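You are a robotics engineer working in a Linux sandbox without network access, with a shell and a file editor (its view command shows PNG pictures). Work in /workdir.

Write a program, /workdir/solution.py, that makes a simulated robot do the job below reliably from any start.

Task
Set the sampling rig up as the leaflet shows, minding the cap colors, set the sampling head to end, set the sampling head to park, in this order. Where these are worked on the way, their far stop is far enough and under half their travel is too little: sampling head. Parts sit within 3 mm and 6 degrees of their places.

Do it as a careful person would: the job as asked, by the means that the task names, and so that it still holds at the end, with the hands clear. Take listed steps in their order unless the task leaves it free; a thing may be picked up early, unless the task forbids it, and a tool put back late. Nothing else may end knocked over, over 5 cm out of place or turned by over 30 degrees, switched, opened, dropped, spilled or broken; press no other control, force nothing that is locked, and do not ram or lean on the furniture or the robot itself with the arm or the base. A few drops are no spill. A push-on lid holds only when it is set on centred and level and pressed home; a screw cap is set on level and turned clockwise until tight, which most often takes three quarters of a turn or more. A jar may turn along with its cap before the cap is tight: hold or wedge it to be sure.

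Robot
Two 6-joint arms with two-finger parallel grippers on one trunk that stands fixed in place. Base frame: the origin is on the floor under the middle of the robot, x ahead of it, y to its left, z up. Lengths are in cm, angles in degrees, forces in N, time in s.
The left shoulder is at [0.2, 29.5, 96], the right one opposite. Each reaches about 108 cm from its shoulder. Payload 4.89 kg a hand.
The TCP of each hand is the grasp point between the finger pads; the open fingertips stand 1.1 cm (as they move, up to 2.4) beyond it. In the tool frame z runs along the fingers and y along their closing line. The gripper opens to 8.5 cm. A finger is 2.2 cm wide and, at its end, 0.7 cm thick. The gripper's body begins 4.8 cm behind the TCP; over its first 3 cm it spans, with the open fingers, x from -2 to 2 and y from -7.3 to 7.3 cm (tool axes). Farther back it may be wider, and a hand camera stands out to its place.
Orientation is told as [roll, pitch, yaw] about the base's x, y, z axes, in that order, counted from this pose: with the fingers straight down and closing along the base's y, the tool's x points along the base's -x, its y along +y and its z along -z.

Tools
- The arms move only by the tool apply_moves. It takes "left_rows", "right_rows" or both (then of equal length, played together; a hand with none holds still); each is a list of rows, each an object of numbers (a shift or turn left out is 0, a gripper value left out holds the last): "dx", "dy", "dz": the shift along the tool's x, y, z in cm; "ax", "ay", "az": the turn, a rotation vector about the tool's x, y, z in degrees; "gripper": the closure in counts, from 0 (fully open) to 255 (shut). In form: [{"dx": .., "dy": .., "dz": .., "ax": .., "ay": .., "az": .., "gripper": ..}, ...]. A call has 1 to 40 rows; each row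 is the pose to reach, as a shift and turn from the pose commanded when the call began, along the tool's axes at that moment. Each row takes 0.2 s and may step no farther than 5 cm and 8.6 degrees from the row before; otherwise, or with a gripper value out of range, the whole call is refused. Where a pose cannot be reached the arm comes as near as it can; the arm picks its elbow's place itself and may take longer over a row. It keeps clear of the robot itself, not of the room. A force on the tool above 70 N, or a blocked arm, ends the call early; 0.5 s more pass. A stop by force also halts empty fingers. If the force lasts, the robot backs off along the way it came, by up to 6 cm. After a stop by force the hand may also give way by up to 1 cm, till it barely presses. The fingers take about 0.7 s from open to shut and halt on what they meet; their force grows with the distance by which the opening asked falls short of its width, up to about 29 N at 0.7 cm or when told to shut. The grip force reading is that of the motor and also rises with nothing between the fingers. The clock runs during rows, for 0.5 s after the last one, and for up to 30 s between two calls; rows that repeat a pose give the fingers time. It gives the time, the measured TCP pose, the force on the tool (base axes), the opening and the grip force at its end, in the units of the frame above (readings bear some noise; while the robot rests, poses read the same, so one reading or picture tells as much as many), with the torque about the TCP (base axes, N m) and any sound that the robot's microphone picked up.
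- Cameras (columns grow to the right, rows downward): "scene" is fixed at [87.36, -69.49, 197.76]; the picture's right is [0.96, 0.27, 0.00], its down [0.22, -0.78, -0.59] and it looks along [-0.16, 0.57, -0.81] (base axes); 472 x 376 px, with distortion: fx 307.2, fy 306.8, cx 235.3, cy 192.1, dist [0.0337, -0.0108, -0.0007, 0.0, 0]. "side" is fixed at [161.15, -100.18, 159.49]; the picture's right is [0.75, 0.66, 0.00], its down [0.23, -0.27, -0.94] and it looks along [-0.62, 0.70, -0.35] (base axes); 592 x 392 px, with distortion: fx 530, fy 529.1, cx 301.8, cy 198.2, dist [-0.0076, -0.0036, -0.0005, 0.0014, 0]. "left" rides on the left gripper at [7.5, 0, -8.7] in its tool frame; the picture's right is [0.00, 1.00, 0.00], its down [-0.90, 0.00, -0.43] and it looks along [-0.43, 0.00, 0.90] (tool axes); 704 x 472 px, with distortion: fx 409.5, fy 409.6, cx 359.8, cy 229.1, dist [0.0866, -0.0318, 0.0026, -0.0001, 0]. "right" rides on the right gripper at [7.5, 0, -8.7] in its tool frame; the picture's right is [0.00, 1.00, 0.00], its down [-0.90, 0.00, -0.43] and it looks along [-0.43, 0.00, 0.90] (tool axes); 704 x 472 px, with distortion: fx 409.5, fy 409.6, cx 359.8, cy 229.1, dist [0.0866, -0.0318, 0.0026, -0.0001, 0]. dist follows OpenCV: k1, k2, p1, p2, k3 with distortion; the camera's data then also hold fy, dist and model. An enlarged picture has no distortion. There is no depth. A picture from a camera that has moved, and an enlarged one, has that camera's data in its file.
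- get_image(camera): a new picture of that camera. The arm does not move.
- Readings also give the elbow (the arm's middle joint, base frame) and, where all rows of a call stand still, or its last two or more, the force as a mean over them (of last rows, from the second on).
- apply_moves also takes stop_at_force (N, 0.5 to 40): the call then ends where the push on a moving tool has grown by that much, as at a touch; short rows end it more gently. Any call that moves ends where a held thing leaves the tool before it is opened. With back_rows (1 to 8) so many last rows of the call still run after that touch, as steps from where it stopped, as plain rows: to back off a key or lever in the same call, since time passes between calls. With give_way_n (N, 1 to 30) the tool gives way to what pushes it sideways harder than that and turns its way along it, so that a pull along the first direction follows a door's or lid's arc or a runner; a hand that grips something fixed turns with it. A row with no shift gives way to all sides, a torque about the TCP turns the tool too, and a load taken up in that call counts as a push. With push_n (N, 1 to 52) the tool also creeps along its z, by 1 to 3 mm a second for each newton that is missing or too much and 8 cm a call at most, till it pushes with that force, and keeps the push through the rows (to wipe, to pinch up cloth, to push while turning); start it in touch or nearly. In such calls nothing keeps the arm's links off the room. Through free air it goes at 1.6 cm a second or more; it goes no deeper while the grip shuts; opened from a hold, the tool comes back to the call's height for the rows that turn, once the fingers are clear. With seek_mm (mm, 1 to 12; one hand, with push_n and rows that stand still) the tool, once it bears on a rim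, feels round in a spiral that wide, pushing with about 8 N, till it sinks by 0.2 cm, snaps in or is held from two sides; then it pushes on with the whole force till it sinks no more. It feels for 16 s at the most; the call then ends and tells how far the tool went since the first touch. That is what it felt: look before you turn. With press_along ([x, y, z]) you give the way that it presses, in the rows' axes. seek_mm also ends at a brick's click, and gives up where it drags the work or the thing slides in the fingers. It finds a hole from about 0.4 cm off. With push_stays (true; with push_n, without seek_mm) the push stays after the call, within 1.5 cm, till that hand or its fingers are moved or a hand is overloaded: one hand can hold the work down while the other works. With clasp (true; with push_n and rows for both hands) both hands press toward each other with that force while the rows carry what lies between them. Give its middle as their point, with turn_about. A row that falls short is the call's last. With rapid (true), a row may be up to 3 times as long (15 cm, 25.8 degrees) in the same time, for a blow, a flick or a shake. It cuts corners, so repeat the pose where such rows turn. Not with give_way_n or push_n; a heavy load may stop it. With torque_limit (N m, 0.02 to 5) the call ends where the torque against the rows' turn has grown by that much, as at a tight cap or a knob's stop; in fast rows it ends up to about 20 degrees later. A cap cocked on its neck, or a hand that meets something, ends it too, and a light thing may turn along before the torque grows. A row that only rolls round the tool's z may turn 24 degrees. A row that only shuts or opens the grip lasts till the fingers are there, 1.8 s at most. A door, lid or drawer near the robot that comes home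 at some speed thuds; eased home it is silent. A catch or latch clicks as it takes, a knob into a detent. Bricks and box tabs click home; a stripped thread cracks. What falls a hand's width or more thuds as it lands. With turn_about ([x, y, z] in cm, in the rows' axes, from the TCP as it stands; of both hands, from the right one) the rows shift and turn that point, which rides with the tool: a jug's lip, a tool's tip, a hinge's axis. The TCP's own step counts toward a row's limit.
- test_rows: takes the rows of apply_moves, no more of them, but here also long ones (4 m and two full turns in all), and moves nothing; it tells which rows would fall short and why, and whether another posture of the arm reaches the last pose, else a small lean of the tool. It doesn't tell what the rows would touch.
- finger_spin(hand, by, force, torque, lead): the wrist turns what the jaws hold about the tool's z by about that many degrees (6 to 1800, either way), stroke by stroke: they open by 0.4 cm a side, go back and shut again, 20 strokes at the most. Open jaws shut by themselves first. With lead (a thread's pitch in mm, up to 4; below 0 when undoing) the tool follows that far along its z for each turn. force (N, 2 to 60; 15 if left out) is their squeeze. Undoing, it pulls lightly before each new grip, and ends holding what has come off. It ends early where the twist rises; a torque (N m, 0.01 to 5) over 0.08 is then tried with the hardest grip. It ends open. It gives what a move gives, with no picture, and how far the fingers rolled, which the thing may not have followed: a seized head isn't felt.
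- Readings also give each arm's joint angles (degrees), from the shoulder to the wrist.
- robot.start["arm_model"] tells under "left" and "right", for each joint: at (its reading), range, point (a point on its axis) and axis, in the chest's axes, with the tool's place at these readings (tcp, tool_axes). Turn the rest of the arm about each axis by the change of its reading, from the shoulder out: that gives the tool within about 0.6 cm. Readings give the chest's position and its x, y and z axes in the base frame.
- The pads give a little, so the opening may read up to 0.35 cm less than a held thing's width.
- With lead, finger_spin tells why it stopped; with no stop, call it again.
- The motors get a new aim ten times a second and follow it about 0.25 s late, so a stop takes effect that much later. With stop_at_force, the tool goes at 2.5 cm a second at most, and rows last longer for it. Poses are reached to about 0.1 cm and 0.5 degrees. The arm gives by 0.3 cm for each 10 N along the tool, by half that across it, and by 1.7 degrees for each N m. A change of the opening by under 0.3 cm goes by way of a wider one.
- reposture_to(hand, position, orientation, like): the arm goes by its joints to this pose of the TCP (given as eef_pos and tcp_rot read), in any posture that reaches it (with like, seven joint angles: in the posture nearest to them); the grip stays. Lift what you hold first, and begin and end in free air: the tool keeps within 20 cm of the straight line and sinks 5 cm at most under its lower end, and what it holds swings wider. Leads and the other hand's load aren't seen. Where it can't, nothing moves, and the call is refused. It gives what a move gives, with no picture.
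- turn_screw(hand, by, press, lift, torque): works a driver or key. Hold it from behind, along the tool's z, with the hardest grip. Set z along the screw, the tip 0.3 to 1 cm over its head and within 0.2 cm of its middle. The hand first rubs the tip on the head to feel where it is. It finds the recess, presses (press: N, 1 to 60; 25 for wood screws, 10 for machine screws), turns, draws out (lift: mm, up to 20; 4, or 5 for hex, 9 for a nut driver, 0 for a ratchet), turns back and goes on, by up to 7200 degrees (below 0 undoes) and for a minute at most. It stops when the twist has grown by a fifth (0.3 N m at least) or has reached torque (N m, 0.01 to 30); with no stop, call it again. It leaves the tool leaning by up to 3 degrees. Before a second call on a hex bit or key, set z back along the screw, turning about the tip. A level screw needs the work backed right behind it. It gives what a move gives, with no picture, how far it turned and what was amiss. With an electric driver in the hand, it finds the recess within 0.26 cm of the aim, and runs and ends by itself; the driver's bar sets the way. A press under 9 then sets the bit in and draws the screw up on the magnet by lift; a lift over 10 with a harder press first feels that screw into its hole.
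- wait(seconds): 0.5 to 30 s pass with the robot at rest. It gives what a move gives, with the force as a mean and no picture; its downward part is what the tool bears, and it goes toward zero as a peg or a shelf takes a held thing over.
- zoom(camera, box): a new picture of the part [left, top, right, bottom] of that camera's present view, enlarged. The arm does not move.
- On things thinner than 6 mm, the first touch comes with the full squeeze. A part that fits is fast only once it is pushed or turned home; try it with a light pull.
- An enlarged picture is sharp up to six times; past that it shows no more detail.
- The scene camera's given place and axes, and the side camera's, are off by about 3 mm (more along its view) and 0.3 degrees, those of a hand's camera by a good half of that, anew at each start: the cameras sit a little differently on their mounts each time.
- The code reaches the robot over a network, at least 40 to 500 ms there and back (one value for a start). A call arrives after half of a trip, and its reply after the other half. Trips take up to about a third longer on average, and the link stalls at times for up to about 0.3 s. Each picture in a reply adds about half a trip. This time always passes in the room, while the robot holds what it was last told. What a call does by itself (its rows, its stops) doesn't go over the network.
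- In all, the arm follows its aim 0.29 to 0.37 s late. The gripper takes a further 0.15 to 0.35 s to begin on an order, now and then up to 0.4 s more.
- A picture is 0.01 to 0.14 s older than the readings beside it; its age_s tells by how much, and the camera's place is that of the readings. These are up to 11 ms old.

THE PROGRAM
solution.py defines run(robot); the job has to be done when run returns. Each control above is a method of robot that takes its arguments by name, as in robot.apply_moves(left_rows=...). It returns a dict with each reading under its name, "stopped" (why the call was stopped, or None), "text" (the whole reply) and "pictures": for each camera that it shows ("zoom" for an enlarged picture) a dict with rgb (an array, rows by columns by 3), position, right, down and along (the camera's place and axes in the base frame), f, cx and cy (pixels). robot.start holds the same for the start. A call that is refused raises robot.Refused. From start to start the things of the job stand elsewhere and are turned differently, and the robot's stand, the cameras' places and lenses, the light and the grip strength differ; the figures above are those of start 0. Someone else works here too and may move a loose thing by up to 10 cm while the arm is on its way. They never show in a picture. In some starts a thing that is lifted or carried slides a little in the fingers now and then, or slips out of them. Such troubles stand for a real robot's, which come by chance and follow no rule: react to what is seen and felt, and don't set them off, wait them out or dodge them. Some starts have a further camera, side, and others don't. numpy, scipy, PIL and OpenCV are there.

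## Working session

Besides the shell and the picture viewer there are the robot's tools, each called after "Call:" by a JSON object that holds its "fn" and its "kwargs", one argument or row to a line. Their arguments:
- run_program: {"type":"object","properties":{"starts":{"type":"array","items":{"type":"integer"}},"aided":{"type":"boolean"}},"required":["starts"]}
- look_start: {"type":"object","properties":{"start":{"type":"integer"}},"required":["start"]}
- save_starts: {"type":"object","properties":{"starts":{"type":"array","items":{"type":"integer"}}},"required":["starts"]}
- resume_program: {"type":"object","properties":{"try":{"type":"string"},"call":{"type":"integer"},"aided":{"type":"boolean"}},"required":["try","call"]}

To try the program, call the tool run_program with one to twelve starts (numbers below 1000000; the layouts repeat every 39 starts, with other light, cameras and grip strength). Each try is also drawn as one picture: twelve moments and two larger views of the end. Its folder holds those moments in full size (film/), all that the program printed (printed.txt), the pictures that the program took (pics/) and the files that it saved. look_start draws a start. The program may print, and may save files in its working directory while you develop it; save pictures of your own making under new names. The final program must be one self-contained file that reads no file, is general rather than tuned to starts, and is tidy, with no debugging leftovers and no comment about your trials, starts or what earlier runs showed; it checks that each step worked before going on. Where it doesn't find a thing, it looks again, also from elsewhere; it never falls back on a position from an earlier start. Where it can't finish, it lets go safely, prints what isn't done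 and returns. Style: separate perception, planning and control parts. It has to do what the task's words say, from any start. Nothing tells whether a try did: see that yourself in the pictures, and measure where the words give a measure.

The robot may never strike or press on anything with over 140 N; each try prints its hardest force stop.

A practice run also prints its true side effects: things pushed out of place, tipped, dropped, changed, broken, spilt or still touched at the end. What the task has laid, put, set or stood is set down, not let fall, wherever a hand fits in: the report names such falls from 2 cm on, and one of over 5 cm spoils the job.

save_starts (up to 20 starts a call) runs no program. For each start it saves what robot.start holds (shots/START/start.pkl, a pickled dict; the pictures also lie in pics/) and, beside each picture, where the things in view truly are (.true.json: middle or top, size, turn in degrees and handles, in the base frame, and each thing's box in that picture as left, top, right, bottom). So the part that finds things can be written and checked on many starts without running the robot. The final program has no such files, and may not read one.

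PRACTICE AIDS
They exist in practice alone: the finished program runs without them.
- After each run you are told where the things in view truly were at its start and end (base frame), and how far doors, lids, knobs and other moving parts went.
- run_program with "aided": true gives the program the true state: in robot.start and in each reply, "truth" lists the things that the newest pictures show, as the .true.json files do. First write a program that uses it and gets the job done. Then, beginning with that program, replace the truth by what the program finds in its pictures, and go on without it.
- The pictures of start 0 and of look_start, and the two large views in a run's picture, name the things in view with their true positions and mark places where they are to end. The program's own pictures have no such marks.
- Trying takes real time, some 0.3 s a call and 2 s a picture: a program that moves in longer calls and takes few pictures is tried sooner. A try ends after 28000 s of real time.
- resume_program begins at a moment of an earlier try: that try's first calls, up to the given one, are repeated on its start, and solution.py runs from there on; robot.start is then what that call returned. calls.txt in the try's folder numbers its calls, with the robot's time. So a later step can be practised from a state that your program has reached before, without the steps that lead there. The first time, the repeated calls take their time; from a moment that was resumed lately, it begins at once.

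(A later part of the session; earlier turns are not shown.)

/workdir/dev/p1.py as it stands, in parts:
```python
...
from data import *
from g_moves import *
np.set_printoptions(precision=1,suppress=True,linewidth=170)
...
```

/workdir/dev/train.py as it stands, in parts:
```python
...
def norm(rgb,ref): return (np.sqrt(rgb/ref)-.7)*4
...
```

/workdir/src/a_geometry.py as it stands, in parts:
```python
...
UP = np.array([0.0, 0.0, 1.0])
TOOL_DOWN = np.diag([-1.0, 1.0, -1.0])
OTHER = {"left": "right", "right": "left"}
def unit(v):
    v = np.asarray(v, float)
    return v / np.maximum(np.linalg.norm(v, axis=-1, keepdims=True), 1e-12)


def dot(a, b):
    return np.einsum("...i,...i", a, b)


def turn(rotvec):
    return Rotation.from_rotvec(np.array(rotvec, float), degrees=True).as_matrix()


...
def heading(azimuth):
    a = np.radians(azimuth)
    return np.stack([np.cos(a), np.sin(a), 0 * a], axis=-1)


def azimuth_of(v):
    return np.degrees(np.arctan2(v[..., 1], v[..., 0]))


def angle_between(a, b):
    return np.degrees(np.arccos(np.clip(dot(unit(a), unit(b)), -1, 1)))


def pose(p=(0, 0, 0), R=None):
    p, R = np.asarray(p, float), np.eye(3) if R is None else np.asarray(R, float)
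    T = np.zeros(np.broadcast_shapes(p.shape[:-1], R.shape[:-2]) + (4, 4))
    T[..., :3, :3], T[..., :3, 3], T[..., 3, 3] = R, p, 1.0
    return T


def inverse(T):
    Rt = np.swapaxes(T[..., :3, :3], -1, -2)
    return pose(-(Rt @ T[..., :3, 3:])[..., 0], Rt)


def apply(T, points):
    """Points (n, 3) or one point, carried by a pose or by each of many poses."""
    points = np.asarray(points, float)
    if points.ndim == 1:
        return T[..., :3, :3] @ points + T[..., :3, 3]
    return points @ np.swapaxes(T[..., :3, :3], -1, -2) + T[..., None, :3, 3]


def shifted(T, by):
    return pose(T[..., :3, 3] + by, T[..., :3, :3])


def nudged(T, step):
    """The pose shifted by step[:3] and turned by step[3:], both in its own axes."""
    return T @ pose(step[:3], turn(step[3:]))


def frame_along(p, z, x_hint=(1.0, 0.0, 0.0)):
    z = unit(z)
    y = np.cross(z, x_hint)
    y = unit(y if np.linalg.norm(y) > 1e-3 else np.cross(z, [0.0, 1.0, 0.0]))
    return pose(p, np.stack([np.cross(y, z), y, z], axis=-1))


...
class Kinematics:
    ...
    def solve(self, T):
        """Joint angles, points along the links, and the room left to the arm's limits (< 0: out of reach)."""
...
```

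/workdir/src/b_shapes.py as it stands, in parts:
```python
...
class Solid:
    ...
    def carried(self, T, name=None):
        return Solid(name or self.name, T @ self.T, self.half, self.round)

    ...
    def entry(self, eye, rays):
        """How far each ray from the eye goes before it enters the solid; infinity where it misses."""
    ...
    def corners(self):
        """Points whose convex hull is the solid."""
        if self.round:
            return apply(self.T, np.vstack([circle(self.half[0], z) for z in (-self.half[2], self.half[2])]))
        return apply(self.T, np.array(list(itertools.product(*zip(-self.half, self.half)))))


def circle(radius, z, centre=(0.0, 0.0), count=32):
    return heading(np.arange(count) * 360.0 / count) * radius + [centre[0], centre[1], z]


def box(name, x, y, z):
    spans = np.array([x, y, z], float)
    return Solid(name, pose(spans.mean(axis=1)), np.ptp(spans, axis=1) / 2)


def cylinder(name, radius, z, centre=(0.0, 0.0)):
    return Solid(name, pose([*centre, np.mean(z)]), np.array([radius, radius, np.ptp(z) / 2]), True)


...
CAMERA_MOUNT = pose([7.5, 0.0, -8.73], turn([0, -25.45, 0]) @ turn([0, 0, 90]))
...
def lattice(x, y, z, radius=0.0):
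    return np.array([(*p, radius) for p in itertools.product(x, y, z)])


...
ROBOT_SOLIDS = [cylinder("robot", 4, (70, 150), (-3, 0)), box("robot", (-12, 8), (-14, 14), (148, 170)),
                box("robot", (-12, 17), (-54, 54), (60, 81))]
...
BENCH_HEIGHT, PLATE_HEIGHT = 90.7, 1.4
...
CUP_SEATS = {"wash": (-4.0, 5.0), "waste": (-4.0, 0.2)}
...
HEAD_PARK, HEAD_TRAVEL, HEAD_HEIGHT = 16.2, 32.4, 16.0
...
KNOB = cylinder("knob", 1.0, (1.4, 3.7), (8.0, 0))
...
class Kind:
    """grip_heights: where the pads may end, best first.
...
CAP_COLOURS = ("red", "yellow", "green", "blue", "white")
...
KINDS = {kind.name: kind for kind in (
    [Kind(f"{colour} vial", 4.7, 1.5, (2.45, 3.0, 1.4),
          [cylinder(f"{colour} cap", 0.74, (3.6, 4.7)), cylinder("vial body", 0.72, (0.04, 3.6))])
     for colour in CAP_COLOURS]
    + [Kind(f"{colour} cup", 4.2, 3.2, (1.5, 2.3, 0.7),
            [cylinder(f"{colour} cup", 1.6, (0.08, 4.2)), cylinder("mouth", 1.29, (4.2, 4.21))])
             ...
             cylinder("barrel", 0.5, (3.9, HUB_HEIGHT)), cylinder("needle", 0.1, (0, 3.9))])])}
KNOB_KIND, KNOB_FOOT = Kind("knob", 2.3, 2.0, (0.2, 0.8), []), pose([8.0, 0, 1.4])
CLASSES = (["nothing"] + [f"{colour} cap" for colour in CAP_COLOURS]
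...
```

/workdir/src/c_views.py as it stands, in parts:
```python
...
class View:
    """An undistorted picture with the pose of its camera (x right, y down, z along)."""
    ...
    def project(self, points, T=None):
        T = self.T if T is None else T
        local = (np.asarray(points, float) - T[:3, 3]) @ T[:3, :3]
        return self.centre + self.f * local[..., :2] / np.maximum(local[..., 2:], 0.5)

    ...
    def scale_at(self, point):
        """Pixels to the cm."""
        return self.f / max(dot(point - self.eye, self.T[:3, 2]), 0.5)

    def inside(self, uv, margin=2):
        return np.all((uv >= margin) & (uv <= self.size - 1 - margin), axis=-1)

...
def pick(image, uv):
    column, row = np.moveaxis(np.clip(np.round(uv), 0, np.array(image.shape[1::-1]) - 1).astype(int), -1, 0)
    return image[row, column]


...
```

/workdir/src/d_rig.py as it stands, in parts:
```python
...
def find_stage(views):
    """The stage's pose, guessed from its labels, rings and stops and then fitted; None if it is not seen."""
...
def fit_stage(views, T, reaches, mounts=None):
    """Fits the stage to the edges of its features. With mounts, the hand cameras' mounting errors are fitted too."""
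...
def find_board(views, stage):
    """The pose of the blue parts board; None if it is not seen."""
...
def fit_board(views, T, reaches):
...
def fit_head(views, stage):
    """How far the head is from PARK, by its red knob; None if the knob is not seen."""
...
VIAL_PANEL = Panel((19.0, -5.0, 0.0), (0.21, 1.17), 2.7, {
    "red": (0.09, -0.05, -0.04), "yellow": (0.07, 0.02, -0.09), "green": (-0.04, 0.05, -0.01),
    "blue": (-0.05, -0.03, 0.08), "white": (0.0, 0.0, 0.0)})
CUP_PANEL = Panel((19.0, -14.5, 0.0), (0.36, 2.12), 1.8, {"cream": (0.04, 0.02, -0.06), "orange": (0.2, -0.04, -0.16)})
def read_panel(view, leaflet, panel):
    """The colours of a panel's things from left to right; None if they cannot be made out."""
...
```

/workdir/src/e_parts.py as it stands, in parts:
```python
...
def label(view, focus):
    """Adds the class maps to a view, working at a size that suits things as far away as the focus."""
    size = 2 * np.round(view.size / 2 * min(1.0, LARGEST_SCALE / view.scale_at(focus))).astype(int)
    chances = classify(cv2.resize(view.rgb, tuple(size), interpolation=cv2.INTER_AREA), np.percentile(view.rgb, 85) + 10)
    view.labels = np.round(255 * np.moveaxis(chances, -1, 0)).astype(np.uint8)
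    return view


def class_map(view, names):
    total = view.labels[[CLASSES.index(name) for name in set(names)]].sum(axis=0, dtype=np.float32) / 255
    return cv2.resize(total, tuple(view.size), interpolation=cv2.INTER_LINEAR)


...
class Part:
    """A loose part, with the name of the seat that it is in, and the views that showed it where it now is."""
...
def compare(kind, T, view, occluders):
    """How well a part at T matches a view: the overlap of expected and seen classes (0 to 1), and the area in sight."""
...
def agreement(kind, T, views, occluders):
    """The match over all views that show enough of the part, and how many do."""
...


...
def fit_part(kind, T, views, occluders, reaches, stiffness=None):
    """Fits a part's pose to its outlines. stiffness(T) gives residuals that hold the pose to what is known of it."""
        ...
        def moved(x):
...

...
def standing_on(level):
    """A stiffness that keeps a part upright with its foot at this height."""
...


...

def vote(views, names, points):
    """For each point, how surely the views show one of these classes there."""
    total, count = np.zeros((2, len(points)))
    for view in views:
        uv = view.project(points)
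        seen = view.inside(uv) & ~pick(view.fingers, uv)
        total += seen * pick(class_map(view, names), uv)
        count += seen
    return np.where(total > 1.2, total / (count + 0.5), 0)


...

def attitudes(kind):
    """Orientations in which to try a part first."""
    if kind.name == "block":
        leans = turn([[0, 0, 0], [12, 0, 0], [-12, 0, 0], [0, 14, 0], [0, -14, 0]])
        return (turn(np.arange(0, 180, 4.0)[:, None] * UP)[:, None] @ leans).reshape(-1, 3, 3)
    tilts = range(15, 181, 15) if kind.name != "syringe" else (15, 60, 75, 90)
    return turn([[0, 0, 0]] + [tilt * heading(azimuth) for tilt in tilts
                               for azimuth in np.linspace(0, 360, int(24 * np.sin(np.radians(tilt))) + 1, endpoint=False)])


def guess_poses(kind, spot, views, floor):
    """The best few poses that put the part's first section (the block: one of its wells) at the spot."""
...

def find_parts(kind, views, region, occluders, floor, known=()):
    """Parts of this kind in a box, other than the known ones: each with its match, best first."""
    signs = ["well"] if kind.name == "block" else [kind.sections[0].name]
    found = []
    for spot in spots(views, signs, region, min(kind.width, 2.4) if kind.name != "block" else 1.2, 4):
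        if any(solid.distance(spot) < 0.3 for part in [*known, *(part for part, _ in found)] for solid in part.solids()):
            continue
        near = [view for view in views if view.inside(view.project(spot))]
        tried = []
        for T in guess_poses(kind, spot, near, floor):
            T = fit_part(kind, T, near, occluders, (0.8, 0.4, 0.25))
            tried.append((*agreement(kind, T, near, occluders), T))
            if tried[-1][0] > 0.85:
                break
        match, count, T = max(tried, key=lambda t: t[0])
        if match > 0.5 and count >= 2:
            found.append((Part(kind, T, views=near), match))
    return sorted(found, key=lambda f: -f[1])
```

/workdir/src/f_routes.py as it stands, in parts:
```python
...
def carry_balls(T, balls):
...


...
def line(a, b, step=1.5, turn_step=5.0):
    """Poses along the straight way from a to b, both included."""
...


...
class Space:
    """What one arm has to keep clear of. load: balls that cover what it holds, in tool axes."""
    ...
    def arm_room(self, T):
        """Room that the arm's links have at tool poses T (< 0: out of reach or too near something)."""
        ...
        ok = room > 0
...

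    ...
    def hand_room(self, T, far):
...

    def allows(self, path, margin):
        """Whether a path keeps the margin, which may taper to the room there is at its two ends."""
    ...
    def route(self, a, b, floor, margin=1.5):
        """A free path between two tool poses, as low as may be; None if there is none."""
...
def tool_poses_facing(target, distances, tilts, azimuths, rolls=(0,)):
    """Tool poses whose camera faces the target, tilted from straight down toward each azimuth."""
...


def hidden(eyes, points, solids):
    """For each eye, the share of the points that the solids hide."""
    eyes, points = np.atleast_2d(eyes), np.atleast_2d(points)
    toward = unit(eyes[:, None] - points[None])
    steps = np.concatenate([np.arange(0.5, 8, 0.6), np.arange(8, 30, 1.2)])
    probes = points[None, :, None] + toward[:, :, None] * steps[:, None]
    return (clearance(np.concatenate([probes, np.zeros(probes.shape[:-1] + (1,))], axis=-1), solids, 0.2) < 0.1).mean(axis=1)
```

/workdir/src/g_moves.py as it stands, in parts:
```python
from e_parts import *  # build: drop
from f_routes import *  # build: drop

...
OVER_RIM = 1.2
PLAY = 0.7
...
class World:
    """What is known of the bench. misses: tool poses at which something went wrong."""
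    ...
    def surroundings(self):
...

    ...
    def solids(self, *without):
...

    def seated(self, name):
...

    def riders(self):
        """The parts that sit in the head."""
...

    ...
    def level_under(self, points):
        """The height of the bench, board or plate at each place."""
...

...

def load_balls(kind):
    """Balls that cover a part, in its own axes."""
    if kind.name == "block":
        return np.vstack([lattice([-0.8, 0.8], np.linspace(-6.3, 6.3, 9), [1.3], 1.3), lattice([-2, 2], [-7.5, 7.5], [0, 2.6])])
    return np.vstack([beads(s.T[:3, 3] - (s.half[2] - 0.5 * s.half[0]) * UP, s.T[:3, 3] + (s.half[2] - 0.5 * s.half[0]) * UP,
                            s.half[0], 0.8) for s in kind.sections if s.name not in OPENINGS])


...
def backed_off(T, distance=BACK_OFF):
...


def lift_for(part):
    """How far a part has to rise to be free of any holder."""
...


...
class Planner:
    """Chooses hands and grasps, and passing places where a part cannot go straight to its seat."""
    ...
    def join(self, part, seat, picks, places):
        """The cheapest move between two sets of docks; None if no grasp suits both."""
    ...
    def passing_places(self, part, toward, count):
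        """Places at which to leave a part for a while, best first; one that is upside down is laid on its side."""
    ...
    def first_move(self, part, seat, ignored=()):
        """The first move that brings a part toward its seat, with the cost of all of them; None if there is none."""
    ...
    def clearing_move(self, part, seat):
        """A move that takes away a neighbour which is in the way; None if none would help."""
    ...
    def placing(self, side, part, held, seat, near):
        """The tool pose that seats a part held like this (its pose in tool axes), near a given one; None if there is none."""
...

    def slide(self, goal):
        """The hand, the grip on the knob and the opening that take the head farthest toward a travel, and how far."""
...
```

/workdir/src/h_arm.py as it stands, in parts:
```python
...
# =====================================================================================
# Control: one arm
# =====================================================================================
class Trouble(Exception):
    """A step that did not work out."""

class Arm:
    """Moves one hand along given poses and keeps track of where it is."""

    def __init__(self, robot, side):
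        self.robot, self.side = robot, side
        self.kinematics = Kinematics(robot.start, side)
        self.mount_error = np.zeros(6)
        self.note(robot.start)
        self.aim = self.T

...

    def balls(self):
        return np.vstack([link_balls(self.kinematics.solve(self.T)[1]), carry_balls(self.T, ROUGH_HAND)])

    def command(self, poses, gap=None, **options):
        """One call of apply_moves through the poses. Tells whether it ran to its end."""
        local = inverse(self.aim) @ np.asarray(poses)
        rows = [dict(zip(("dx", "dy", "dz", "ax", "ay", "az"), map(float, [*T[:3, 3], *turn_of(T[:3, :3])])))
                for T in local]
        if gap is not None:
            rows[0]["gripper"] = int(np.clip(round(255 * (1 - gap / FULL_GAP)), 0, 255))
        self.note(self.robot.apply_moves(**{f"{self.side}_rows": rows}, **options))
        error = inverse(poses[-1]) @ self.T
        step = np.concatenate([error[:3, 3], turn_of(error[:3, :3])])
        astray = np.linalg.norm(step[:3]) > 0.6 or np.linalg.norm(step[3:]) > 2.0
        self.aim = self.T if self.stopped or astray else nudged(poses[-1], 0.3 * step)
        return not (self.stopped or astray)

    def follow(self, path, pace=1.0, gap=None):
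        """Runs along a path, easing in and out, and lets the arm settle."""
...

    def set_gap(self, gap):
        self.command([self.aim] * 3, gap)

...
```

```bash
cd /workdir; python3 - <<'E'
p='/workdir/src/h_arm.py'; s=open(p).read()
a=s.index("    def balls(self):"); b=s.index("    def command(")
s=s[:a]+s[b:]
s=s.replace('''        self.mount_error = np.zeros(6)
''','''        self.mount_error = np.zeros(6)
        self.lens = View(robot.start["pictures"][side], side)
''')
a=s.index("    def set_gap(")
s=s[:a]+'''    def feel(self, T, force, speed):
        """Goes straight toward a pose (speed in cm/s) till something is touched. Tells whether something was."""
        poses = np.concatenate([line(self.aim, T, 0.2 * speed, 1.0)[1:], [T]])
        return not all(self.command(poses[k:k + 40], stop_at_force=force) for k in range(0, len(poses), 40))

    def trim(self, T):
        """Goes to a pose nearby, as exactly as the readings tell."""
        self.follow(line(self.aim, T), 0.3)
        self.aim = self.T
        self.command([T] * 2)

    def set_gap(self, gap):
        self.command([self.aim] * 2, gap)

    def picture(self, target=None, width=None):
        """A picture from this hand; with a target, enlarged so that it spans that width (cm) there."""
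        if target is None:
            picture = self.robot.get_image(camera=self.side)["pictures"][self.side]
        else:
            self.lens.T = self.T @ CAMERA_MOUNT
            half = self.lens.size / 2 * np.clip(width * self.lens.scale_at(target) / self.lens.size[0], 1 / 6, 0.95)
            middle = np.clip(self.lens.project(target), half, self.lens.size - half)
            edges = [int(round(v)) for v in (*(middle - half), *(middle + half))]
            picture = self.robot.zoom(camera=self.side, box=edges)["pictures"]["zoom"]
        view = View(picture, self.side, self.gap)
        view.T = nudged(view.reported, self.mount_error)
        return view


class Workcell:
    """Both arms, of which one works while the other waits aside. load: the part in hand and its pose in tool axes."""

    def __init__(self, robot):
        self.arms = {side: Arm(robot, side) for side in OTHER}
        self.usable = list(self.arms)
        self.world = self.arm = self.load = None

    @property
    def planner(self):
        return Planner({side: self.arms[side].kinematics for side in self.usable}, self.world)

    def space(self, arm, gap=None):
        if self.world is None:
            return Space(arm.kinematics, ROBOT_SOLIDS)
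        if self.load is None or arm is not self.arm:
            return Space(arm.kinematics, self.world.solids(), gap or arm.gap)
        part, held = self.load
        return Space(arm.kinematics, self.world.solids(part), arm.gap, carry_balls(held, load_balls(part.kind)))

    def go(self, T, gap=None):
        """Takes the working hand to a pose, setting its opening on the way."""
        space = self.space(self.arm, gap and max(gap, self.arm.gap))
        for margin in (1.8, 0.8):
            path = space.route(self.arm.aim, T, BENCH_HEIGHT + PLATE_HEIGHT, margin)
            if path is not None:
                return self.arm.follow(path, 1.0 if self.load is None else 0.7, gap)
        raise NoWay(f"the {self.arm.side} arm found no free way")

    def park(self):
        if self.arm is not None:
            outward = 55 if self.arm.side == "left" else -55
            self.go(pose(self.arm.kinematics.base * [1, 1, 0] + 38 * heading(outward) + 134 * UP, turn(outward * UP) @ TOOL_DOWN))
            self.arm = None

    def use(self, side):
        if self.arm is not self.arms[side]:
            self.park()
            self.arm = self.arms[side]
        return self.arm

    def make_ready(self):
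        """Draws each hand out from under its shoulder and parks it."""
        for side in self.arms:
            arm = self.use(side)
            out = (arm.T[:3, 3] - arm.kinematics.base) * [1, 1, 0]
            if np.linalg.norm(out) < 33:
                arm.follow(line(arm.aim, shifted(arm.aim, 33 * unit(out) - out)))
        self.park()

    def go_to_any(self, options):
        """Goes to the first of these (side, tool pose) that there is a way to. Tells whether there was one."""
        for side, T in options:
            self.use(side)
            try:
                self.go(T)
                return True
            except NoWay:
                continue
        return False
'''
s=s.replace("from f_routes import *","from g_moves import *").replace("# Control: one arm","# Control: the arms").replace('''class Arm:''','''class NoWay(Trouble):
    """A motion that could not be planned; nothing has moved."""


class Arm:''')
open(p,'w').write(s)

p='/workdir/src/f_routes.py'; s=open(p).read()
a=s.index("def hidden(")
s=s[:a]+'''def hidden(eyes, points, solids):
    """For each eye, the share of the points that the solids hide."""
    covered = np.zeros((len(eyes), len(points)), bool)
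    for k, point in enumerate(points):
        rays, lengths = unit(eyes - point), np.linalg.norm(eyes - point, axis=1)
        for solid in solids:
            if solid.distance(point) > 0:
                covered[:, k] |= solid.entry(point, rays) < lengths
    return covered.mean(axis=1)


def viewpoints(space, now, points, occluders, distance, tilt, earlier):
    """Tool poses for a picture of the points from about this distance and tilt, unlike the earlier views, with costs."""
    target = points.mean(axis=0)
    tools = tool_poses_facing(target, distance * np.array([1, 1.25, 1.6]), range(2, 63, 12), range(0, 360, 20), (-35, 0, 35))
    tools = tools[space.arm_room(tools) > 0.3]
    tools = tools[space.hand_room(tools, 3.0) > 2.5]
    eyes = (tools @ CAMERA_MOUNT)[:, :3, 3]
    joints = space.kinematics.solve(np.concatenate([now[None], tools]))[0]
    cost = (np.abs(angle_between(eyes - target, UP) - tilt) / 15 + 3 * (np.linalg.norm(eyes - target, axis=1) / distance - 1)
            + np.abs(joints[1:] - joints[0]).max(axis=1) / 120 + 8 * hidden(eyes, points, occluders))
    for view in earlier:
        if view.inside(view.project(target)):
            cost += 3 * np.maximum(1 - angle_between(eyes - target, view.eye - target) / 35, 0)
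    order = np.argsort(cost)[:4]
    return list(zip(cost[order], tools[order]))
'''
open(p,'w').write(s)

p='/workdir/src/e_parts.py'; s=open(p).read()
a=s.index("def vote("); b=s.index("def attitudes(")
s=s[:a]+'''class Ballot:
    """A grid of points in a box, on which views vote for the classes that they show there."""

    def __init__(self, views, region, shut_out):
        self.views, self.shape = views, np.ceil(region.half / 0.2).astype(int)
        cells = (np.indices(self.shape).reshape(3, -1).T + 0.5) / self.shape
        self.points = apply(region.T, (2 * cells - 1) * region.half)
        allowed = np.all([solid.distance(self.points) > 0 for solid in shut_out], axis=0)
        self.sights, self.count = [], np.zeros(len(self.points), np.float32)
        for view in views:
            uv = view.project(self.points)
            seen = np.flatnonzero(allowed & view.inside(uv) & ~pick(view.fingers, uv))
            self.sights.append((seen, np.round(uv[seen]).astype(np.int16)))
            self.count[seen] += 1

    def spots(self, name, apart, count):
        """The likeliest places of a class, best first."""
        total = np.zeros_like(self.count)
        for view, (seen, uv) in zip(self.views, self.sights):
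            total[seen] += class_map(view, [name])[uv[:, 1], uv[:, 0]]
        score = np.where(total > 1.2, total / (self.count + 0.5), 0).reshape(self.shape) ** 2
        score = ndimage.gaussian_filter(score, apart / 1.6, mode="constant")
        peaks = np.flatnonzero((score == ndimage.maximum_filter(score, 2 * int(apart / 0.8) + 1)) & (score > 0.02))
        return self.points[peaks[np.argsort(-score.ravel()[peaks])[:count]]]


'''+s[b:]
a=s.index("def find_parts(")
s=s[:a]+'''def find_part(kind, ballot, occluders, floor, known):
    """The best match for a part of this kind other than the known parts; None if there is no good one."""
    sign, size = ("well", 1.2) if kind.name == "block" else (kind.sections[0].name, min(kind.width, 2.4))
    best, best_match = None, 0.55
    for spot in ballot.spots(sign, size, 5):
        if any(solid.distance(spot) < 0.3 for part in known if part.kind is kind for solid in part.solids()):
            continue
        near = sorted((view for view in ballot.views if view.inside(view.project(spot))), key=lambda v: -v.scale_at(spot))[:6]
        for T in guess_poses(kind, spot, near, floor):
            T = fit_part(kind, T, near, occluders, (0.8, 0.4, 0.25))
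            match, count = agreement(kind, T, near, occluders)
            middle = apply(T, kind.middle)
            clear = middle[2] > floor and all(np.linalg.norm(part.middle - middle) > 1.0 for part in known)
            if match > best_match and count >= 2 and clear:
                best, best_match = Part(kind, T, views=near), match
            if best_match > 0.8:
                return best
    return best
'''
open(p,'w').write(s)
E
cat > src/i_scout.py <<'E'
from h_arm import *  # build: drop

# =====================================================================================
# Control: taking the pictures that keep the world up to date
# =====================================================================================

SEARCH_ORDER = ["block", "syringe", "rinse vial", "rinse vial", "orange cup", "cream cup"] + [f"{c} vial" for c in CAP_COLOURS]
SEARCH_AREA = box("area", (-15, 24), (-24, 60), (0, 14))
SURVEYS = ([(1, -13, 36, 5), (1, -13, 36, 32), (1, 2, 36, 28), (1, 2, 36, 5), (-7, 24, 36, 5), (-7, 24, 36, 30)],
           [(x, y, 27, tilt) for x, y in ((-6, -15), (8, -15), (8, 4), (-6, 4), (-6, 22), (-6, 40)) for tilt in (12, 38)],
           [(x, y, 32, tilt) for x, y in ((4, 50), (4, 34), (4, 18), (16, 4), (16, -14), (0, -6)) for tilt in (20, 45)])


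class Scout:
    """Finds the rig and the parts, and looks again wherever something has changed."""

    def __init__(self, cell):
        self.cell = cell
        self.lost_at = []

    @property
    def world(self):
        return self.cell.world

    def face(self, points, distance, tilt, earlier=(), sides=None, without=()):
        """Brings a hand's camera to face the points. Tells whether that could be done."""
        cell, options = self.cell, []
        for side in sides or cell.usable:
            arm = cell.arms[side]
            found = viewpoints(cell.space(arm), arm.aim, np.atleast_2d(points), self.world.occluders(*without), distance, tilt, earlier)
            options += [(cost + 1.5 * (arm is not cell.arm), side, T) for cost, T in found]
        return cell.go_to_any(option[1:] for option in sorted(options, key=lambda option: option[0]))

    def find_rig(self):
        """Finds the stage and the board from above, from further places if need be."""
        views = []
        for looks in ({"left": (5, 45), "right": (5, -30)}, {"right": (-12, 20, -50), "left": (-15, 25, 60)}):
            for side, azimuths in looks.items():
                eye = np.array([38.0 + len(views) // 4 * 6, 18.0 if side == "left" else -22.0, 142.0])
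                for azimuth in azimuths:
                    target = 72 * heading(azimuth) + BENCH_HEIGHT * UP
                    sight = target - eye
                    T = tool_poses_facing(target, [np.linalg.norm(sight)], [angle_between(sight, -UP)], [azimuth_of(sight)])[0]
                    if self.cell.go_to_any([(side, T)]):
                        views.append(self.cell.arm.picture())
            stage = find_stage(views)
            board = None if stage is None else find_board(views, stage)
            if board is not None:
                self.cell.world = World(stage, board)
                return views
        raise Trouble("the stage and the parts board were not found")

    def calibrate(self, overview):
        """Fits the stage and the mounts of both hand cameras to close views of the stage."""
        cell, world, views = self.cell, self.world, []
        world.parts = [Part(UNSURVEYED, world.board)]
        for side in sorted(cell.arms, key=lambda side: cell.arms[side] is not cell.arm):
            own = []
            for y, distance, tilt in ((-6, 38, 10), (-8, 25, 8), (-3, 27, 45), (-9, 27, 45), (2, 24, 25)):
                if self.face(apply(world.stage, lattice([-6, 2], [y - 6, y + 6], [0.5])[:, :3]), distance, tilt, own, [side], world.parts):
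                    own.append(cell.arm.picture())
            views += own
            if len(own) < 3:
                cell.usable.remove(side)
        fit = fit_stage(views + overview, world.stage, (0.6, 0.3, 0.15, 0.1), {side: np.zeros(6) for side in cell.arms})
        if fit.features < 15 or not cell.usable:
            raise Trouble("the stage could not be made out closely")
        for side, error in fit.mounts.items():
            cell.arms[side].mount_error = error
        world.stage = fit.T
        world.board = fit_board(views + overview, shifted(world.board, (fit.T[2, 3] - PLATE_HEIGHT - world.board[2, 3]) * UP), (0.4, 0.2))

    def read_leaflet(self, panel):
        """The colours in a panel of the leaflet, from the PARK side on."""
        cell, leaflet = self.cell, self.world.leaflet
        target, options = apply(leaflet, panel.middle), []
        tools = tool_poses_facing(target, [30, 36, 44, 52], [60, 50, 40], azimuth_of(leaflet[:3, 0]) + np.arange(-45, 46, 15))
        for side in cell.usable:
            space = cell.space(cell.arms[side])
            for T in tools[(space.arm_room(tools) > 0.5) & (space.hand_room(tools, 4.0) > 3)]:
                sight = (T @ CAMERA_MOUNT)[:3, 3] - target
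                options.append((np.linalg.norm(sight) + 0.5 * angle_between(sight, leaflet[:3, 2]), side, T))
        options = [option[1:] for option in sorted(options, key=lambda option: option[0])]
        for first in range(0, min(len(options), 24), 6):
            if cell.go_to_any(options[first:first + 6]):
                colours = read_panel(cell.arm.picture(target, 22), leaflet, panel)
                if colours:
                    return colours
        raise Trouble("the leaflet could not be read")

    def find_head(self):
        """Measures where the head is on its rail."""
        world, views = self.world, []
        for distance, tilt in ((24, 15), (24, 40), (40, 10), (40, 35), (50, 20)):
            if self.face(apply(world.head, KNOB.corners()[40::8] + 0.1 * UP), distance, tilt, views):
                views.append(self.cell.arm.picture())
            travel = fit_head(views, world.stage) if len(views) > 1 else None
            if travel is not None:
                self.note_travel(0.0 if abs(travel) < 0.15 else travel)
                return
        raise Trouble("the head's knob was not found")

    def note_travel(self, travel):
        shift = (self.world.travel - travel) * self.world.stage[:3, 1]
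        for part in self.world.riders() if travel != self.world.travel else ():
            part.T, part.views = shifted(part.T, shift), []
        self.world.travel = travel

    def picture(self, focus):
        """A labelled picture from where the working hand is. Parts that it shows to be gone are given up as lost."""
        view = label(self.cell.arm.picture(), focus)
        for part in list(self.world.parts):
            if part.kind is UNSURVEYED or self.cell.load and part is self.cell.load[0]:
                continue
            match, area = compare(part.kind, part.T, view, self.world.occluders(part))
            if area > 0.7 * part.kind.width**2 and view.scale_at(part.middle) > 9:
                if match < 0.2:
                    self.lose(part)
                else:
                    part.views = sorted([view, *part.views], key=lambda v: -v.scale_at(part.middle))[:5]
        return view

    def lose(self, part):
        if part in self.world.parts:
            self.world.parts.remove(part)
            self.lost_at.append(part.middle)

    def missing(self):
        names = list(SEARCH_ORDER)
        for part in self.world.parts:
            if part.kind is not UNSURVEYED:
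                names.remove(part.kind.name)
        return names

    def search(self, views, region):
        """Looks through some views for the missing parts."""
        world = self.world
        ballot, before = Ballot(views, region, world.surroundings()), len(world.parts)
        for name in self.missing():
            known = [part for part in world.parts if part.kind is not UNSURVEYED]
            part = find_part(KINDS[name], ballot, world.occluders(*set(world.parts) - set(known)), world.board[2, 3], known)
            if part:
                world.parts.append(part)
        found, world.parts = world.parts[before:], [part for part in world.parts if part.kind is not UNSURVEYED]
        for part in found:
            self.refit(part, part.views)

    def find_missing(self, needed):
        """Looks where parts were lost, and then all over the bench till it has every part of the needed kinds."""
        world = self.world
        while self.lost_at and self.missing():
            place, views = self.lost_at.pop(), []
            for tilt in (5, 32, 32):
                if self.face(place + circle(4, 0.5, count=6), 32, tilt, views):
                    views.append(self.picture(place))
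            height = max(place[2] + 8 - world.board[2, 3], 14)
            self.search(views, box("area", (-20, 20), (-20, 20), (0, height)).carried(pose([*place[:2], world.board[2, 3]])))
        self.lost_at, views = [], []
        for survey in SURVEYS:
            if not set(needed) & set(self.missing()):
                return
            for x, y, distance, tilt in survey:
                place = apply(world.board, [x, y, 2.0])
                unseen = [part for part in world.parts if part.kind is UNSURVEYED]
                if self.face(place + circle(7, 0, count=8), distance, tilt, views[-6:], without=unseen):
                    views.append(self.picture(place))
            self.search(views[-len(survey):], SEARCH_AREA.carried(world.board))

    def refit(self, part, views, level=None):
        """Fits a part to views anew, upright if it seems to stand on the level under it. Returns its worst match."""
        kind, occluders = part.kind, self.world.occluders(part)
        part.T = fit_part(kind, part.T, views, occluders, (0.4, 0.2))
        if level is None:
            level = self.world.board[2, 3] + 0.8 if kind.name == "syringe" else self.world.level_under(part.middle)
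        if angle_between(part.T[:3, 2], UP) < 6 and abs(part.middle[2] - level - kind.height / 2) < 0.17:
            part.T = fit_part(kind, part.T, views, occluders, (0.25, 0.2), standing_on(level))
        return min(agreement(kind, part.T, [view], occluders)[0] or 1.0 for view in views)

    def study(self, part):
        """Measures a part and its neighbours from close by. Tells whether it was there."""
        views = []
        body = part.kind.sections[0].carried(part.T)
        points = np.vstack([body.corners()[::4 if body.round else 1], [part.middle] * 4])
        for tilt in (12, 42):
            if self.face(points, 26 if part.kind.name == "block" else 21, tilt, views, without=[part]):
                views.append(self.picture(part.middle))
            if part not in self.world.parts:
                return False
        for other in self.world.parts:
            if other is not part and not other.seat and other.views and np.linalg.norm(other.middle - part.middle) < 12:
                self.refit(other, other.views)
        part.views = views if len(views) > 1 else part.views
        if self.refit(part, part.views) < 0.55:
            self.lose(part)
        return part in self.world.parts

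    def confirm(self, part):
        """One more look from where the hand is. Tells whether all is still as it was measured."""
        before, count = part.middle, len(self.world.parts)
        view = self.picture(part.middle)
        if len(self.world.parts) < count:
            return False
        if self.refit(part, [view] + [v for v in part.views if v is not view][:2]) < 0.55:
            self.lose(part)
        return part in self.world.parts and np.linalg.norm(part.middle - before) < 0.3

    def look_in_hand(self):
        """Measures how the part in hand is held."""
        (part, held), tool = self.cell.load, self.cell.arm.T
        expected = tool @ held
        view = self.picture(apply(expected, part.kind.middle))
        self.cell.load = part, inverse(tool) @ fit_held(part.kind, expected, tool, view)

    def inspect(self, parts):
        """Looks at seated parts from two sides; any that does not sit properly counts as loose again."""
        points = np.array([apply(part.T, part.kind.height * UP) for part in parts])
        views = []
        for tilt in (15, 42):
            if self.face(points, 22 + 0.5 * np.ptp(points, axis=0).max(), tilt, views, without=parts):
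                views.append(self.picture(points.mean(axis=0)))
        for part in parts:
            if part in self.world.parts and len(views) > 1:
                seat = self.world.seat(part.seat)
                part.views = views
                match = self.refit(part, views, seat.T[2, 3])
                if match < 0.4:
                    self.lose(part)
                elif not sits_in(part, seat):
                    part.seat = None
E
cat > src/j_handler.py <<'E'
from i_scout import *  # build: drop

# =====================================================================================
# Control: picking, seating and sliding
# =====================================================================================


class Handler:
    """Carries out planned moves, checking each stage by sight and touch."""

    def __init__(self, cell, scout):
        self.cell, self.scout = cell, scout

    @property
    def world(self):
        return self.cell.world

    def holds(self, width):
        return width - 0.7 < self.cell.arm.gap < width + 0.35

    def let_go(self, width, opening):
        """Opens the fingers and draws them back."""
        arm = self.cell.arm
        arm.set_gap(max(opening, arm.gap + 0.6))
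        self.cell.load = None
        arm.follow(line(arm.aim, backed_off(arm.aim)), 0.4)

    def close_in(self, T, width, opening):
        """Comes to a tool pose by touch and shuts the fingers on something of this width."""
        arm = self.cell.arm
        arm.trim(backed_off(T, 4.5))
        if arm.feel(T, 6.0, 2.0) and np.linalg.norm(arm.T[:3, 3] - T[:3, 3]) > 0.2:
            problem = "the hand met something on its way in"
        else:
            arm.set_gap(0.0)
            if self.holds(width):
                return
            problem = f"the fingers shut to {arm.gap:.1f} cm instead of {width:.1f} cm"
        self.world.misses.append(T)
        self.let_go(width, opening)
        raise Trouble(problem)

    def pick_up(self, move):
        cell, part = self.cell, move.part
        arm, grasp = cell.use(move.side), inverse(part.T) @ move.pick
        cell.go(backed_off(move.pick), move.opening)
        if not self.scout.confirm(part):
            raise Trouble("something has been moved")
        self.close_in(part.T @ grasp, part.kind.width, move.opening)
        held = inverse(arm.T) @ part.T
        cell.load = part, centred(part.kind, held)
        part.seat, part.views = None, []
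        arm.follow(line(arm.aim, shifted(arm.aim, lift_for(part) * UP)), 0.25)

    def hover(self, seat, place):
        """Brings the part in hand over its seat, allowing for how it is held. Returns the tool pose that seats it."""
        cell = self.cell
        for _ in range(4):
            part, held = cell.load
            place = cell.planner.placing(cell.arm.side, part, held, seat, place)
            if place is None:
                raise Trouble(f"the {part.kind.name} cannot be seated as it is held")
            cell.go(shifted(place, (seat.depth + OVER_RIM) * UP))
            self.scout.look_in_hand()
            ends = np.outer([0, part.kind.height], UP)
            if np.linalg.norm(apply(cell.load[1], ends) - apply(held, ends), axis=1).max() < 0.3:
                return seating(seat.T, place, cell.load[1], part.kind)
        raise Trouble(f"the {part.kind.name} does not keep still in the hand")

    def lower(self, seat, place):
        """Lowers the part in hand till it bears. Tells whether it is then all the way in."""
        arm = self.cell.arm
        arm.trim(shifted(place, (seat.depth + 0.5) * UP))
        arm.feel(shifted(place, -0.5 * UP), 3.0, 0.6 if seat.depth < 4 else 1.0)
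        return arm.T[2, 3] - place[2, 3] < 0.3

    def put_down(self, seat, place):
        cell, arm, part = self.cell, self.cell.arm, self.cell.load[0]
        for _ in range(4):
            place = self.hover(seat, place)
            if self.lower(seat, place):
                break
            arm.follow(line(arm.aim, shifted(place, (seat.depth + OVER_RIM) * UP)), 0.25)
        else:
            raise Trouble(f"the {part.kind.name} does not go in")
        part.T, part.seat = place @ cell.load[1], seat.name
        self.let_go(part.kind.width, part.kind.width + PLAY + 0.1)
        self.scout.picture(part.middle)

    def recover(self):
        """After trouble: notes a part that has left the hand as lost, and sets down one that has not."""
        cell = self.cell
        if cell.load is None:
            return
        part, held = cell.load
        part.T = cell.arm.T @ held
        cell.arm.set_gap(0.0)
        if not self.holds(part.kind.width):
            cell.load = None
            part.T[2, 3] = self.world.level_under(part.middle)
            self.scout.lose(part)
            cell.arm.set_gap(part.kind.width + 1.5)
            return
        for stop in cell.planner.passing_places(part, part.middle, 8):
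            place = cell.planner.placing(cell.arm.side, part, held, stop, cell.arm.T)
            if place is not None:
                return self.put_down(stop, place)

    def carry_out(self, move):
        self.pick_up(move)
        self.put_down(move.seat, move.place)

    def slide_to(self, goal):
        """Slides the head by its knob till its stop at this end of the rail is felt."""
        cell, world = self.cell, self.world
        way = np.sign(goal - HEAD_TRAVEL / 2)
        for _ in range(6):
            plan = cell.planner.slide(goal + 0.6 * way)
            if plan is None:
                raise Trouble("the knob cannot be reached")
            side, grip, opening, reach = plan
            arm, start, along = cell.use(side), world.travel, -world.stage[:3, 1]
            cell.go(backed_off(grip), opening)
            self.close_in(grip, KNOB_KIND.width, opening)
            grip = arm.aim
            try:
                if way * (reach - start) > 2.5:
                    arm.follow(line(arm.aim, shifted(grip, (reach - start - 2 * way) * along)), 0.25)
                stopped = arm.feel(shifted(grip, (reach - start) * along), 5.0, 0.6)
            finally:
                self.scout.note_travel(float(np.clip(start + dot(arm.T[:3, 3] - grip[:3, 3], along), 0, HEAD_TRAVEL)))
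                self.let_go(KNOB_KIND.width, opening)
            self.scout.find_head()
            if abs(world.travel - goal) < 0.4:
                return
        raise Trouble("the head does not reach its stop")
E
cat > src/k_job.py <<'E'
from j_handler import *  # build: drop

# =====================================================================================
# The job
# =====================================================================================

TRIES_FOR_A_SEAT = 8


class Job:
    """Sets the rig up step by step as the leaflet shows, and then runs the head to END and back to PARK."""

    def __init__(self, robot):
        self.cell = Workcell(robot)
        self.scout = Scout(self.cell)
        self.handler = Handler(self.cell, self.scout)
        self.steps, self.tries = [], {}
        self.undone = ["set the sampling rig up", "set the head to END", "set the head to PARK"]

    @property
    def world(self):
        return self.cell.world

    def prepare(self):
        """Finds everything and turns the leaflet into steps, each of which names the kind of part for some seats."""
        self.cell.make_ready()
        self.scout.calibrate(self.scout.find_rig())
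        self.scout.find_head()
        vials, cups = self.scout.read_leaflet(VIAL_PANEL), self.scout.read_leaflet(CUP_PANEL)
        self.steps = [{"block": "block"},
                      {f"well {k}": f"{colour} vial" for k, colour in enumerate(vials, 1)},
                      {f"{ring} ring": f"{colour} cup" for ring, colour in zip(CUP_SEATS, cups)},
                      {"pocket 1": "rinse vial", "pocket 2": "rinse vial"},
                      {"hole": "syringe"}]
        self.scout.find_missing(SEARCH_ORDER)

    def empty_seats(self, step):
        return {seat: kind for seat, kind in step.items() if not self.world.seated(seat)}

    def advance(self, seats):
        """One move toward filling one of these seats: lying parts first, while there is most room at their seats."""
        self.scout.find_missing(seats.values())
        options = [(self.tries.get(seat, 0) // 3, round(part.T[2, 2], 1), seat, part) for seat, kind in seats.items()
                   for part in self.world.parts if part.kind.name == kind and not part.seat]
        if not options:
            raise Trouble(f"not found: {', '.join(seats.values())}")
        *_, name, part = min(options, key=lambda option: option[:3])
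        self.tries[name] = self.tries.get(name, 0) + 1
        if not self.scout.study(part) or self.scout.lost_at:
            return
        planner, seat = self.cell.planner, self.world.seat(name)
        move = planner.first_move(part, seat)
        if move is None or move.cost > 18:
            clearing = planner.clearing_move(part, seat)
            move = min(filter(None, (move, clearing)), key=lambda m: m.cost, default=None)
        if move is None:
            raise Trouble(f"no way to take the {part.kind.name}")
        if move.part is part or self.scout.study(move.part):
            self.handler.carry_out(move)

    def fill(self, step):
        """Fills the seats of one step, and sees that the parts sit properly."""
        for _ in range(TRIES_FOR_A_SEAT * len(step)):
            seats = self.empty_seats(step)
            if not seats:
                self.scout.inspect([self.world.seated(seat) for seat in step])
                if not self.empty_seats(step):
                    return
                continue
            try:
                self.advance(seats)
            except Trouble as trouble:
                print(f"Trying again: {trouble}.")
                self.handler.recover()
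        raise Trouble(f"could not fill: {', '.join(self.empty_seats(step))}")

    def run(self):
        self.prepare()
        for step in self.steps:
            self.fill(step)
        self.undone.pop(0)
        for goal in (HEAD_TRAVEL, 0.0):
            self.handler.slide_to(goal)
            self.undone.pop(0)


def run(robot):
    job = Job(robot)
    try:
        job.run()
    except (Trouble, robot.Refused) as trouble:
        print(f"Stopped: {trouble}. Not done: {'; '.join(job.undone)}.")
    job.cell.park()
E
python3 - <<'E'
p='/workdir/src/g_moves.py'; s=open(p).read()
s=s.replace('''def load_balls(kind):''','''def sits_in(part, seat):
    """Whether a part is at a seat, to well within what the task allows."""
    return np.linalg.norm(part.middle - apply(seat.T, part.kind.middle)) < 0.27 and angle_between(part.T[:3, 2], UP) < 6


def centred(kind, held):
    """A part's pose in tool axes once the pads have squared it up between them."""
    line_of_pads = np.array([0.0, 1.0, 0.0])
    z = unit(held[:3, 2] * [1, 0, 1])
    x = line_of_pads * np.sign(held[1, 0]) if kind.name == "block" else held[:3, 0]
    centre = apply(held, kind.middle) * [1, 0, 1]
    return frame_along(centre - kind.height / 2 * z, z, x)


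def seating(seat, near, held, kind):
    """The tool pose next to a given one that puts a part held like this at the seat's pose."""
    now = near @ held
    x = seat[:3, 0] * np.sign(dot(seat[:3, 0], now[:3, 0])) if kind.name == "block" else now[:3, 0]
    return frame_along(seat[:3, 3], seat[:3, 2], x) @ inverse(held)


def load_balls(kind):''')
open(p,'w').write(s)
p='/workdir/src/e_parts.py'; s=open(p).read()
s=s.replace('''class Ballot:''','''def fit_held(kind, expected, tool, view):
    """The pose of a held part, from the picture of the hand that holds it."""
    return expected


class Ballot:''')
open(p,'w').write(s)
p='/workdir/src/b_shapes.py'; s=open(p).read()
s=s.replace('KNOB_KIND, KNOB_FOOT','''UNSURVEYED = Kind("whatever stands on and around the board", 0, 0, (), [
    box("parts", (-15, 20), (-24, 14), (0, 7)), box("parts", (-15, -9), (14, 45), (0, 6.5)), cylinder("parts", 1.2, (0, 14), (6.6, -8.8))])
KNOB_KIND, KNOB_FOOT''')
open(p,'w').write(s)
E
cat > dev/spy.py <<'E'
from k_job import *  # build: drop
import pickle, time, traceback
_run = run
np.set_printoptions(precision=2, suppress=True, linewidth=200)


def run(robot):
    log, notes, state = [], [], dict(job=None, t=0, n=0)

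    def say(*a):
        notes.append(f"[{state['n']} {state['t']:.0f}s] " + " ".join(str(x) for x in a))

    class Spy:
        Refused, start = robot.Refused, robot.start

        def __getattr__(self, name):
            def call(**kw):
                r = getattr(robot, name)(**kw)
                state["n"] += 1
                state["t"] = r.get("t", state["t"])
                state["truth"] = r.get("truth", [])
                job = state["job"]
                cell = job.cell
                if name in ("zoom", "get_image"):
                    pic = dict(list(r["pictures"].values())[0])
                    rgb = pic.pop("rgb")
                    pic["png"] = cv2.imencode(".png", rgb, [cv2.IMWRITE_PNG_COMPRESSION, 1])[1]
                    w, arm = cell.world, cell.arms[kw["camera"]]
                    import sys
                    f, names = sys._getframe(), []
                    while f:
                        names.append(f.f_code.co_name)
                        f = f.f_back
                    tag = next((n for n in names[2:] if n not in ("picture",)), "")
                    log.append(dict(n=state["n"], tag=tag, side=arm.side, pic=pic, truth=r.get("truth", []), gap=arm.gap, tool=arm.T, mount=arm.mount_error,
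                                    world=w and (w.stage, w.board, w.travel, [(p.kind.name, p.T, p.seat) for p in w.parts]),
                                    load=cell.load and (cell.load[0].kind.name, cell.load[1])))
                else:
                    side = "left" if "left_rows" in kw else "right" if "right_rows" in kw else cell.arm.side
                    log.append(dict(n=state["n"], tag=name, side=side, opts={k: v for k, v in kw.items() if "rows" not in k}, rows=len(kw.get(side + "_rows", [])),
                                    reply={k: v for k, v in r.items() if k not in ("pictures",) and not k.startswith(OTHER[side])}))
                    if r["stopped"] and not kw.get("stop_at_force"):
                        say("STOPPED", r["stopped"])
                return r
            return call

    def true_of(part, T=None):
        words = {"rinse vial": "rinse", "cream cup": "cream", "orange cup": "orange", "block": "five-well", "syringe": "syringe"}
        word = words.get(part.kind.name, part.kind.name.split()[0] + "-capped scr")
        T = part.T if T is None else T
        middle = apply(T, part.kind.middle)
        c = [t for t in state.get("truth", []) if word in t["name"]]
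        if not c:
            return ""
        t = min(c, key=lambda t: np.linalg.norm(middle - t["centre"]))
        return f"err {middle - t['centre']} tilt {angle_between(T[:3, 2], UP):.1f}/{t['tilt']}"

    def wrap_(cls, name, after):
        f = getattr(cls, name)

        def g(self, *a, **k):
            try:
                r = f(self, *a, **k)
            except Trouble as e:
                if not isinstance(e, NoWay) or name != "go":
                    say(name, "raised", e)
                raise
            text = after(self, r, *a)
            if text is not None:
                say(name, text)
            return r
        setattr(cls, name, g)

    def tl(T):
        return round(angle_between(T[:3, 2], -UP))
    init = Job.__init__

    def init2(self, r):
        init(self, r)
        state["job"] = self
    Job.__init__ = init2
    wrap_(Scout, "calibrate", lambda s, r, *a: f"{s.world.stage[:3, 3]} {azimuth_of(s.world.stage[:3, 0]):.2f} {s.cell.usable}")
    wrap_(Scout, "find_head", lambda s, r: f"{s.world.travel:.2f}")
    wrap_(Scout, "search", lambda s, r, v, *a: f"{len(v)} views, missing {s.missing()}")
    wrap_(Scout, "lose", lambda s, r, p: f"{p.kind.name} {p.middle} {true_of(p)}")
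    wrap_(Scout, "study", lambda s, r, p: None if r else f"{p.kind.name} {r} {true_of(p)}")
    wrap_(Scout, "confirm", lambda s, r, p: f"{p.kind.name} {r} {true_of(p)}")
    wrap_(Scout, "look_in_hand", lambda s, r: f"gap {s.cell.arm.gap} {true_of(s.cell.load[0], s.cell.arm.T @ s.cell.load[1])}")
    wrap_(Scout, "inspect", lambda s, r, ps: "; ".join(f"{p.kind.name} {p.seat} {true_of(p)}" for p in ps))
    wrap_(Planner, "first_move", lambda s, m, p, *a: f"{p.kind.name} " + (f"{m.side} tilts {tl(m.pick)}/{tl(m.place)} to {m.seat.name} cost {m.cost:.1f} open {m.opening:.1f}" if m else "none"))
    wrap_(Planner, "clearing_move", lambda s, m, p, *a: f"{m and m.part.kind.name}")
    wrap_(Planner, "slide", lambda s, m, *a: f"{m and (m[0], tl(m[1]), m[2:])}")
    wrap_(Handler, "close_in", lambda s, r, T, *a: f"gap {s.cell.arm.gap} off {s.cell.arm.T[:3, 3] - T[:3, 3]} F {s.cell.arm.force}")
    wrap_(Handler, "lower", lambda s, r, seat, T: f"{r} off {s.cell.arm.T[:3, 3] - T[:3, 3]} F {s.cell.arm.force} {s.cell.arm.stopped}")
    for name in ("put_down", "hover", "pick_up", "slide_to", "recover"):
        wrap_(Handler, name, lambda *a: None)
    try:
        _run(Spy())
    except Exception:
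        traceback.print_exc()
        notes.append(traceback.format_exc())
    pickle.dump(log, open("log.pkl", "wb"))
    open("notes.txt", "w").write("\n".join(notes) + "\n")
    print(state["n"], "calls", round(time.process_time()), "s cpu")
E
cat data/p1.txt; cat data/train2.txt
```

```text
0 bloR15/15:1 bluR0/0:0 redR0/0:0 whiR0/0:0 greR0/0:0 yelR15/15:1 creR15/15:0 oraR14/15:0 rinR45/45:1 rinR30/30:1 syrR45/45:4 | slide ('l', 30, np.float64(32.9)) 16 s
1 bloL0/0:0 bluL0/0:0 redR0/0:0 whiR0/0:0 greR0/0:0 yelR0/0:0 creR15/15:0 oraR0/0:0 rinR2/88:11 rinL30/30:1 syrL45/45:4 | slide ('l', 15, np.float64(32.9)) 18 s
2 bloL15/15:1 bluR0/0:0 redR0/0:0 whiR0/0:0 greR0/0:0 yelR0/0:0 **FAIL orange cup** creR0/0:0 rinR2/88:8 rinR15/15:0 syrR15/15:2 | slide ('l', 30, np.float64(32.9)) 11 s
3 bloR15/15:1 bluR0/0:0 redR0/0:0 whiR0/0:0 greR15/15:1 yelR0/0:0 creR15/15:0 oraR0/0:0 rinR45/45:1 rinR30/30:1 syrR45/45:4 | slide ('l', 30, np.float64(32.9)) 13 s
4 bloL15/15:1 ora~L0/0:14 greL15/75:7 bluL0/0:0 redL0/0:0 whiL0/0:0 yelL0/0:0 creL0/0:0 oraL0/0:0 rin~L2/88:16 rinL0/0:0 rinL0/0:0 syrL15/15:2 | slide ('l', 0, np.float64(32.9)) 28 s
5 bloL15/15:1 bluR0/0:0 redR0/0:0 whiR0/0:0 greR0/0:0 yelR15/15:1**NOROUTE** creR15/15:0 oraR15/15:0 rinL30/30:1 rinL30/30:1 syrL45/45:4 | slide ('l', 15, np.float64(32.9)) 18 s
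6 bloL15/15:1 bluR15/15:1 redR0/0:0 whiR0/0:0 greL0/0:0 yelR0/0:0 creR15/15:0 oraR24/30:1 rinL30/30:1 rinL30/30:1 syrL45/45:5 | slide ('l', 30, np.float64(32.9)) 13 s
7 bloL15/15:1 red~R2/88:15 bluL18/45:2 redL0/0:0 whiR0/0:0 greR0/0:0 yelR0/0:0 creR15/15:0 oraR15/15:0 rinL45/45:2 rinL30/30:1 syrR45/45:4 | slide ('l', 30, np.float64(32.9)) 11 s
8 bloR0/0:0 **FAIL blue vial** redR0/0:0 whiL0/0:0 greR0/0:0 yelR0/0:0 creR0/0:0 oraR14/0:0 rinR30/30:1 rinR30/30:1 syrR30/30:3 | slide ('l', 30, np.float64(32.9)) 10 s
9 bloL0/0:1 bluR0/0:0 redL0/0:0 whiR0/0:0 greR0/0:0 yelL0/0:0 creR15/15:0 oraR15/15:0 rinL0/0:0 rinL30/30:1 syrL45/45:4 | slide ('l', 15, np.float64(32.9)) 13 s
10 bloR3/0:1 bluL0/0:0 redR0/0:0 whiR0/0:0 greR0/0:0 yelR0/0:0 creR15/15:0 oraL14/0:0 rinR45/45:2 rinL0/0:0 syrR45/45:4 | slide ('l', 30, np.float64(32.9)) 12 s
11 bloL15/15:1 bluR0/0:1 redR0/0:0 whiR0/0:0 greR0/0:0 yelR0/0:0 creR15/15:0 oraR2/15:1 rinL45/45:2 rinL30/30:1 syrR45/45:4 | slide ('l', 30, np.float64(32.9)) 13 s
84179 weights
50 13 0.1382
500 138 0.1927
1000 255 0.2123
1500 388 0.2071
```

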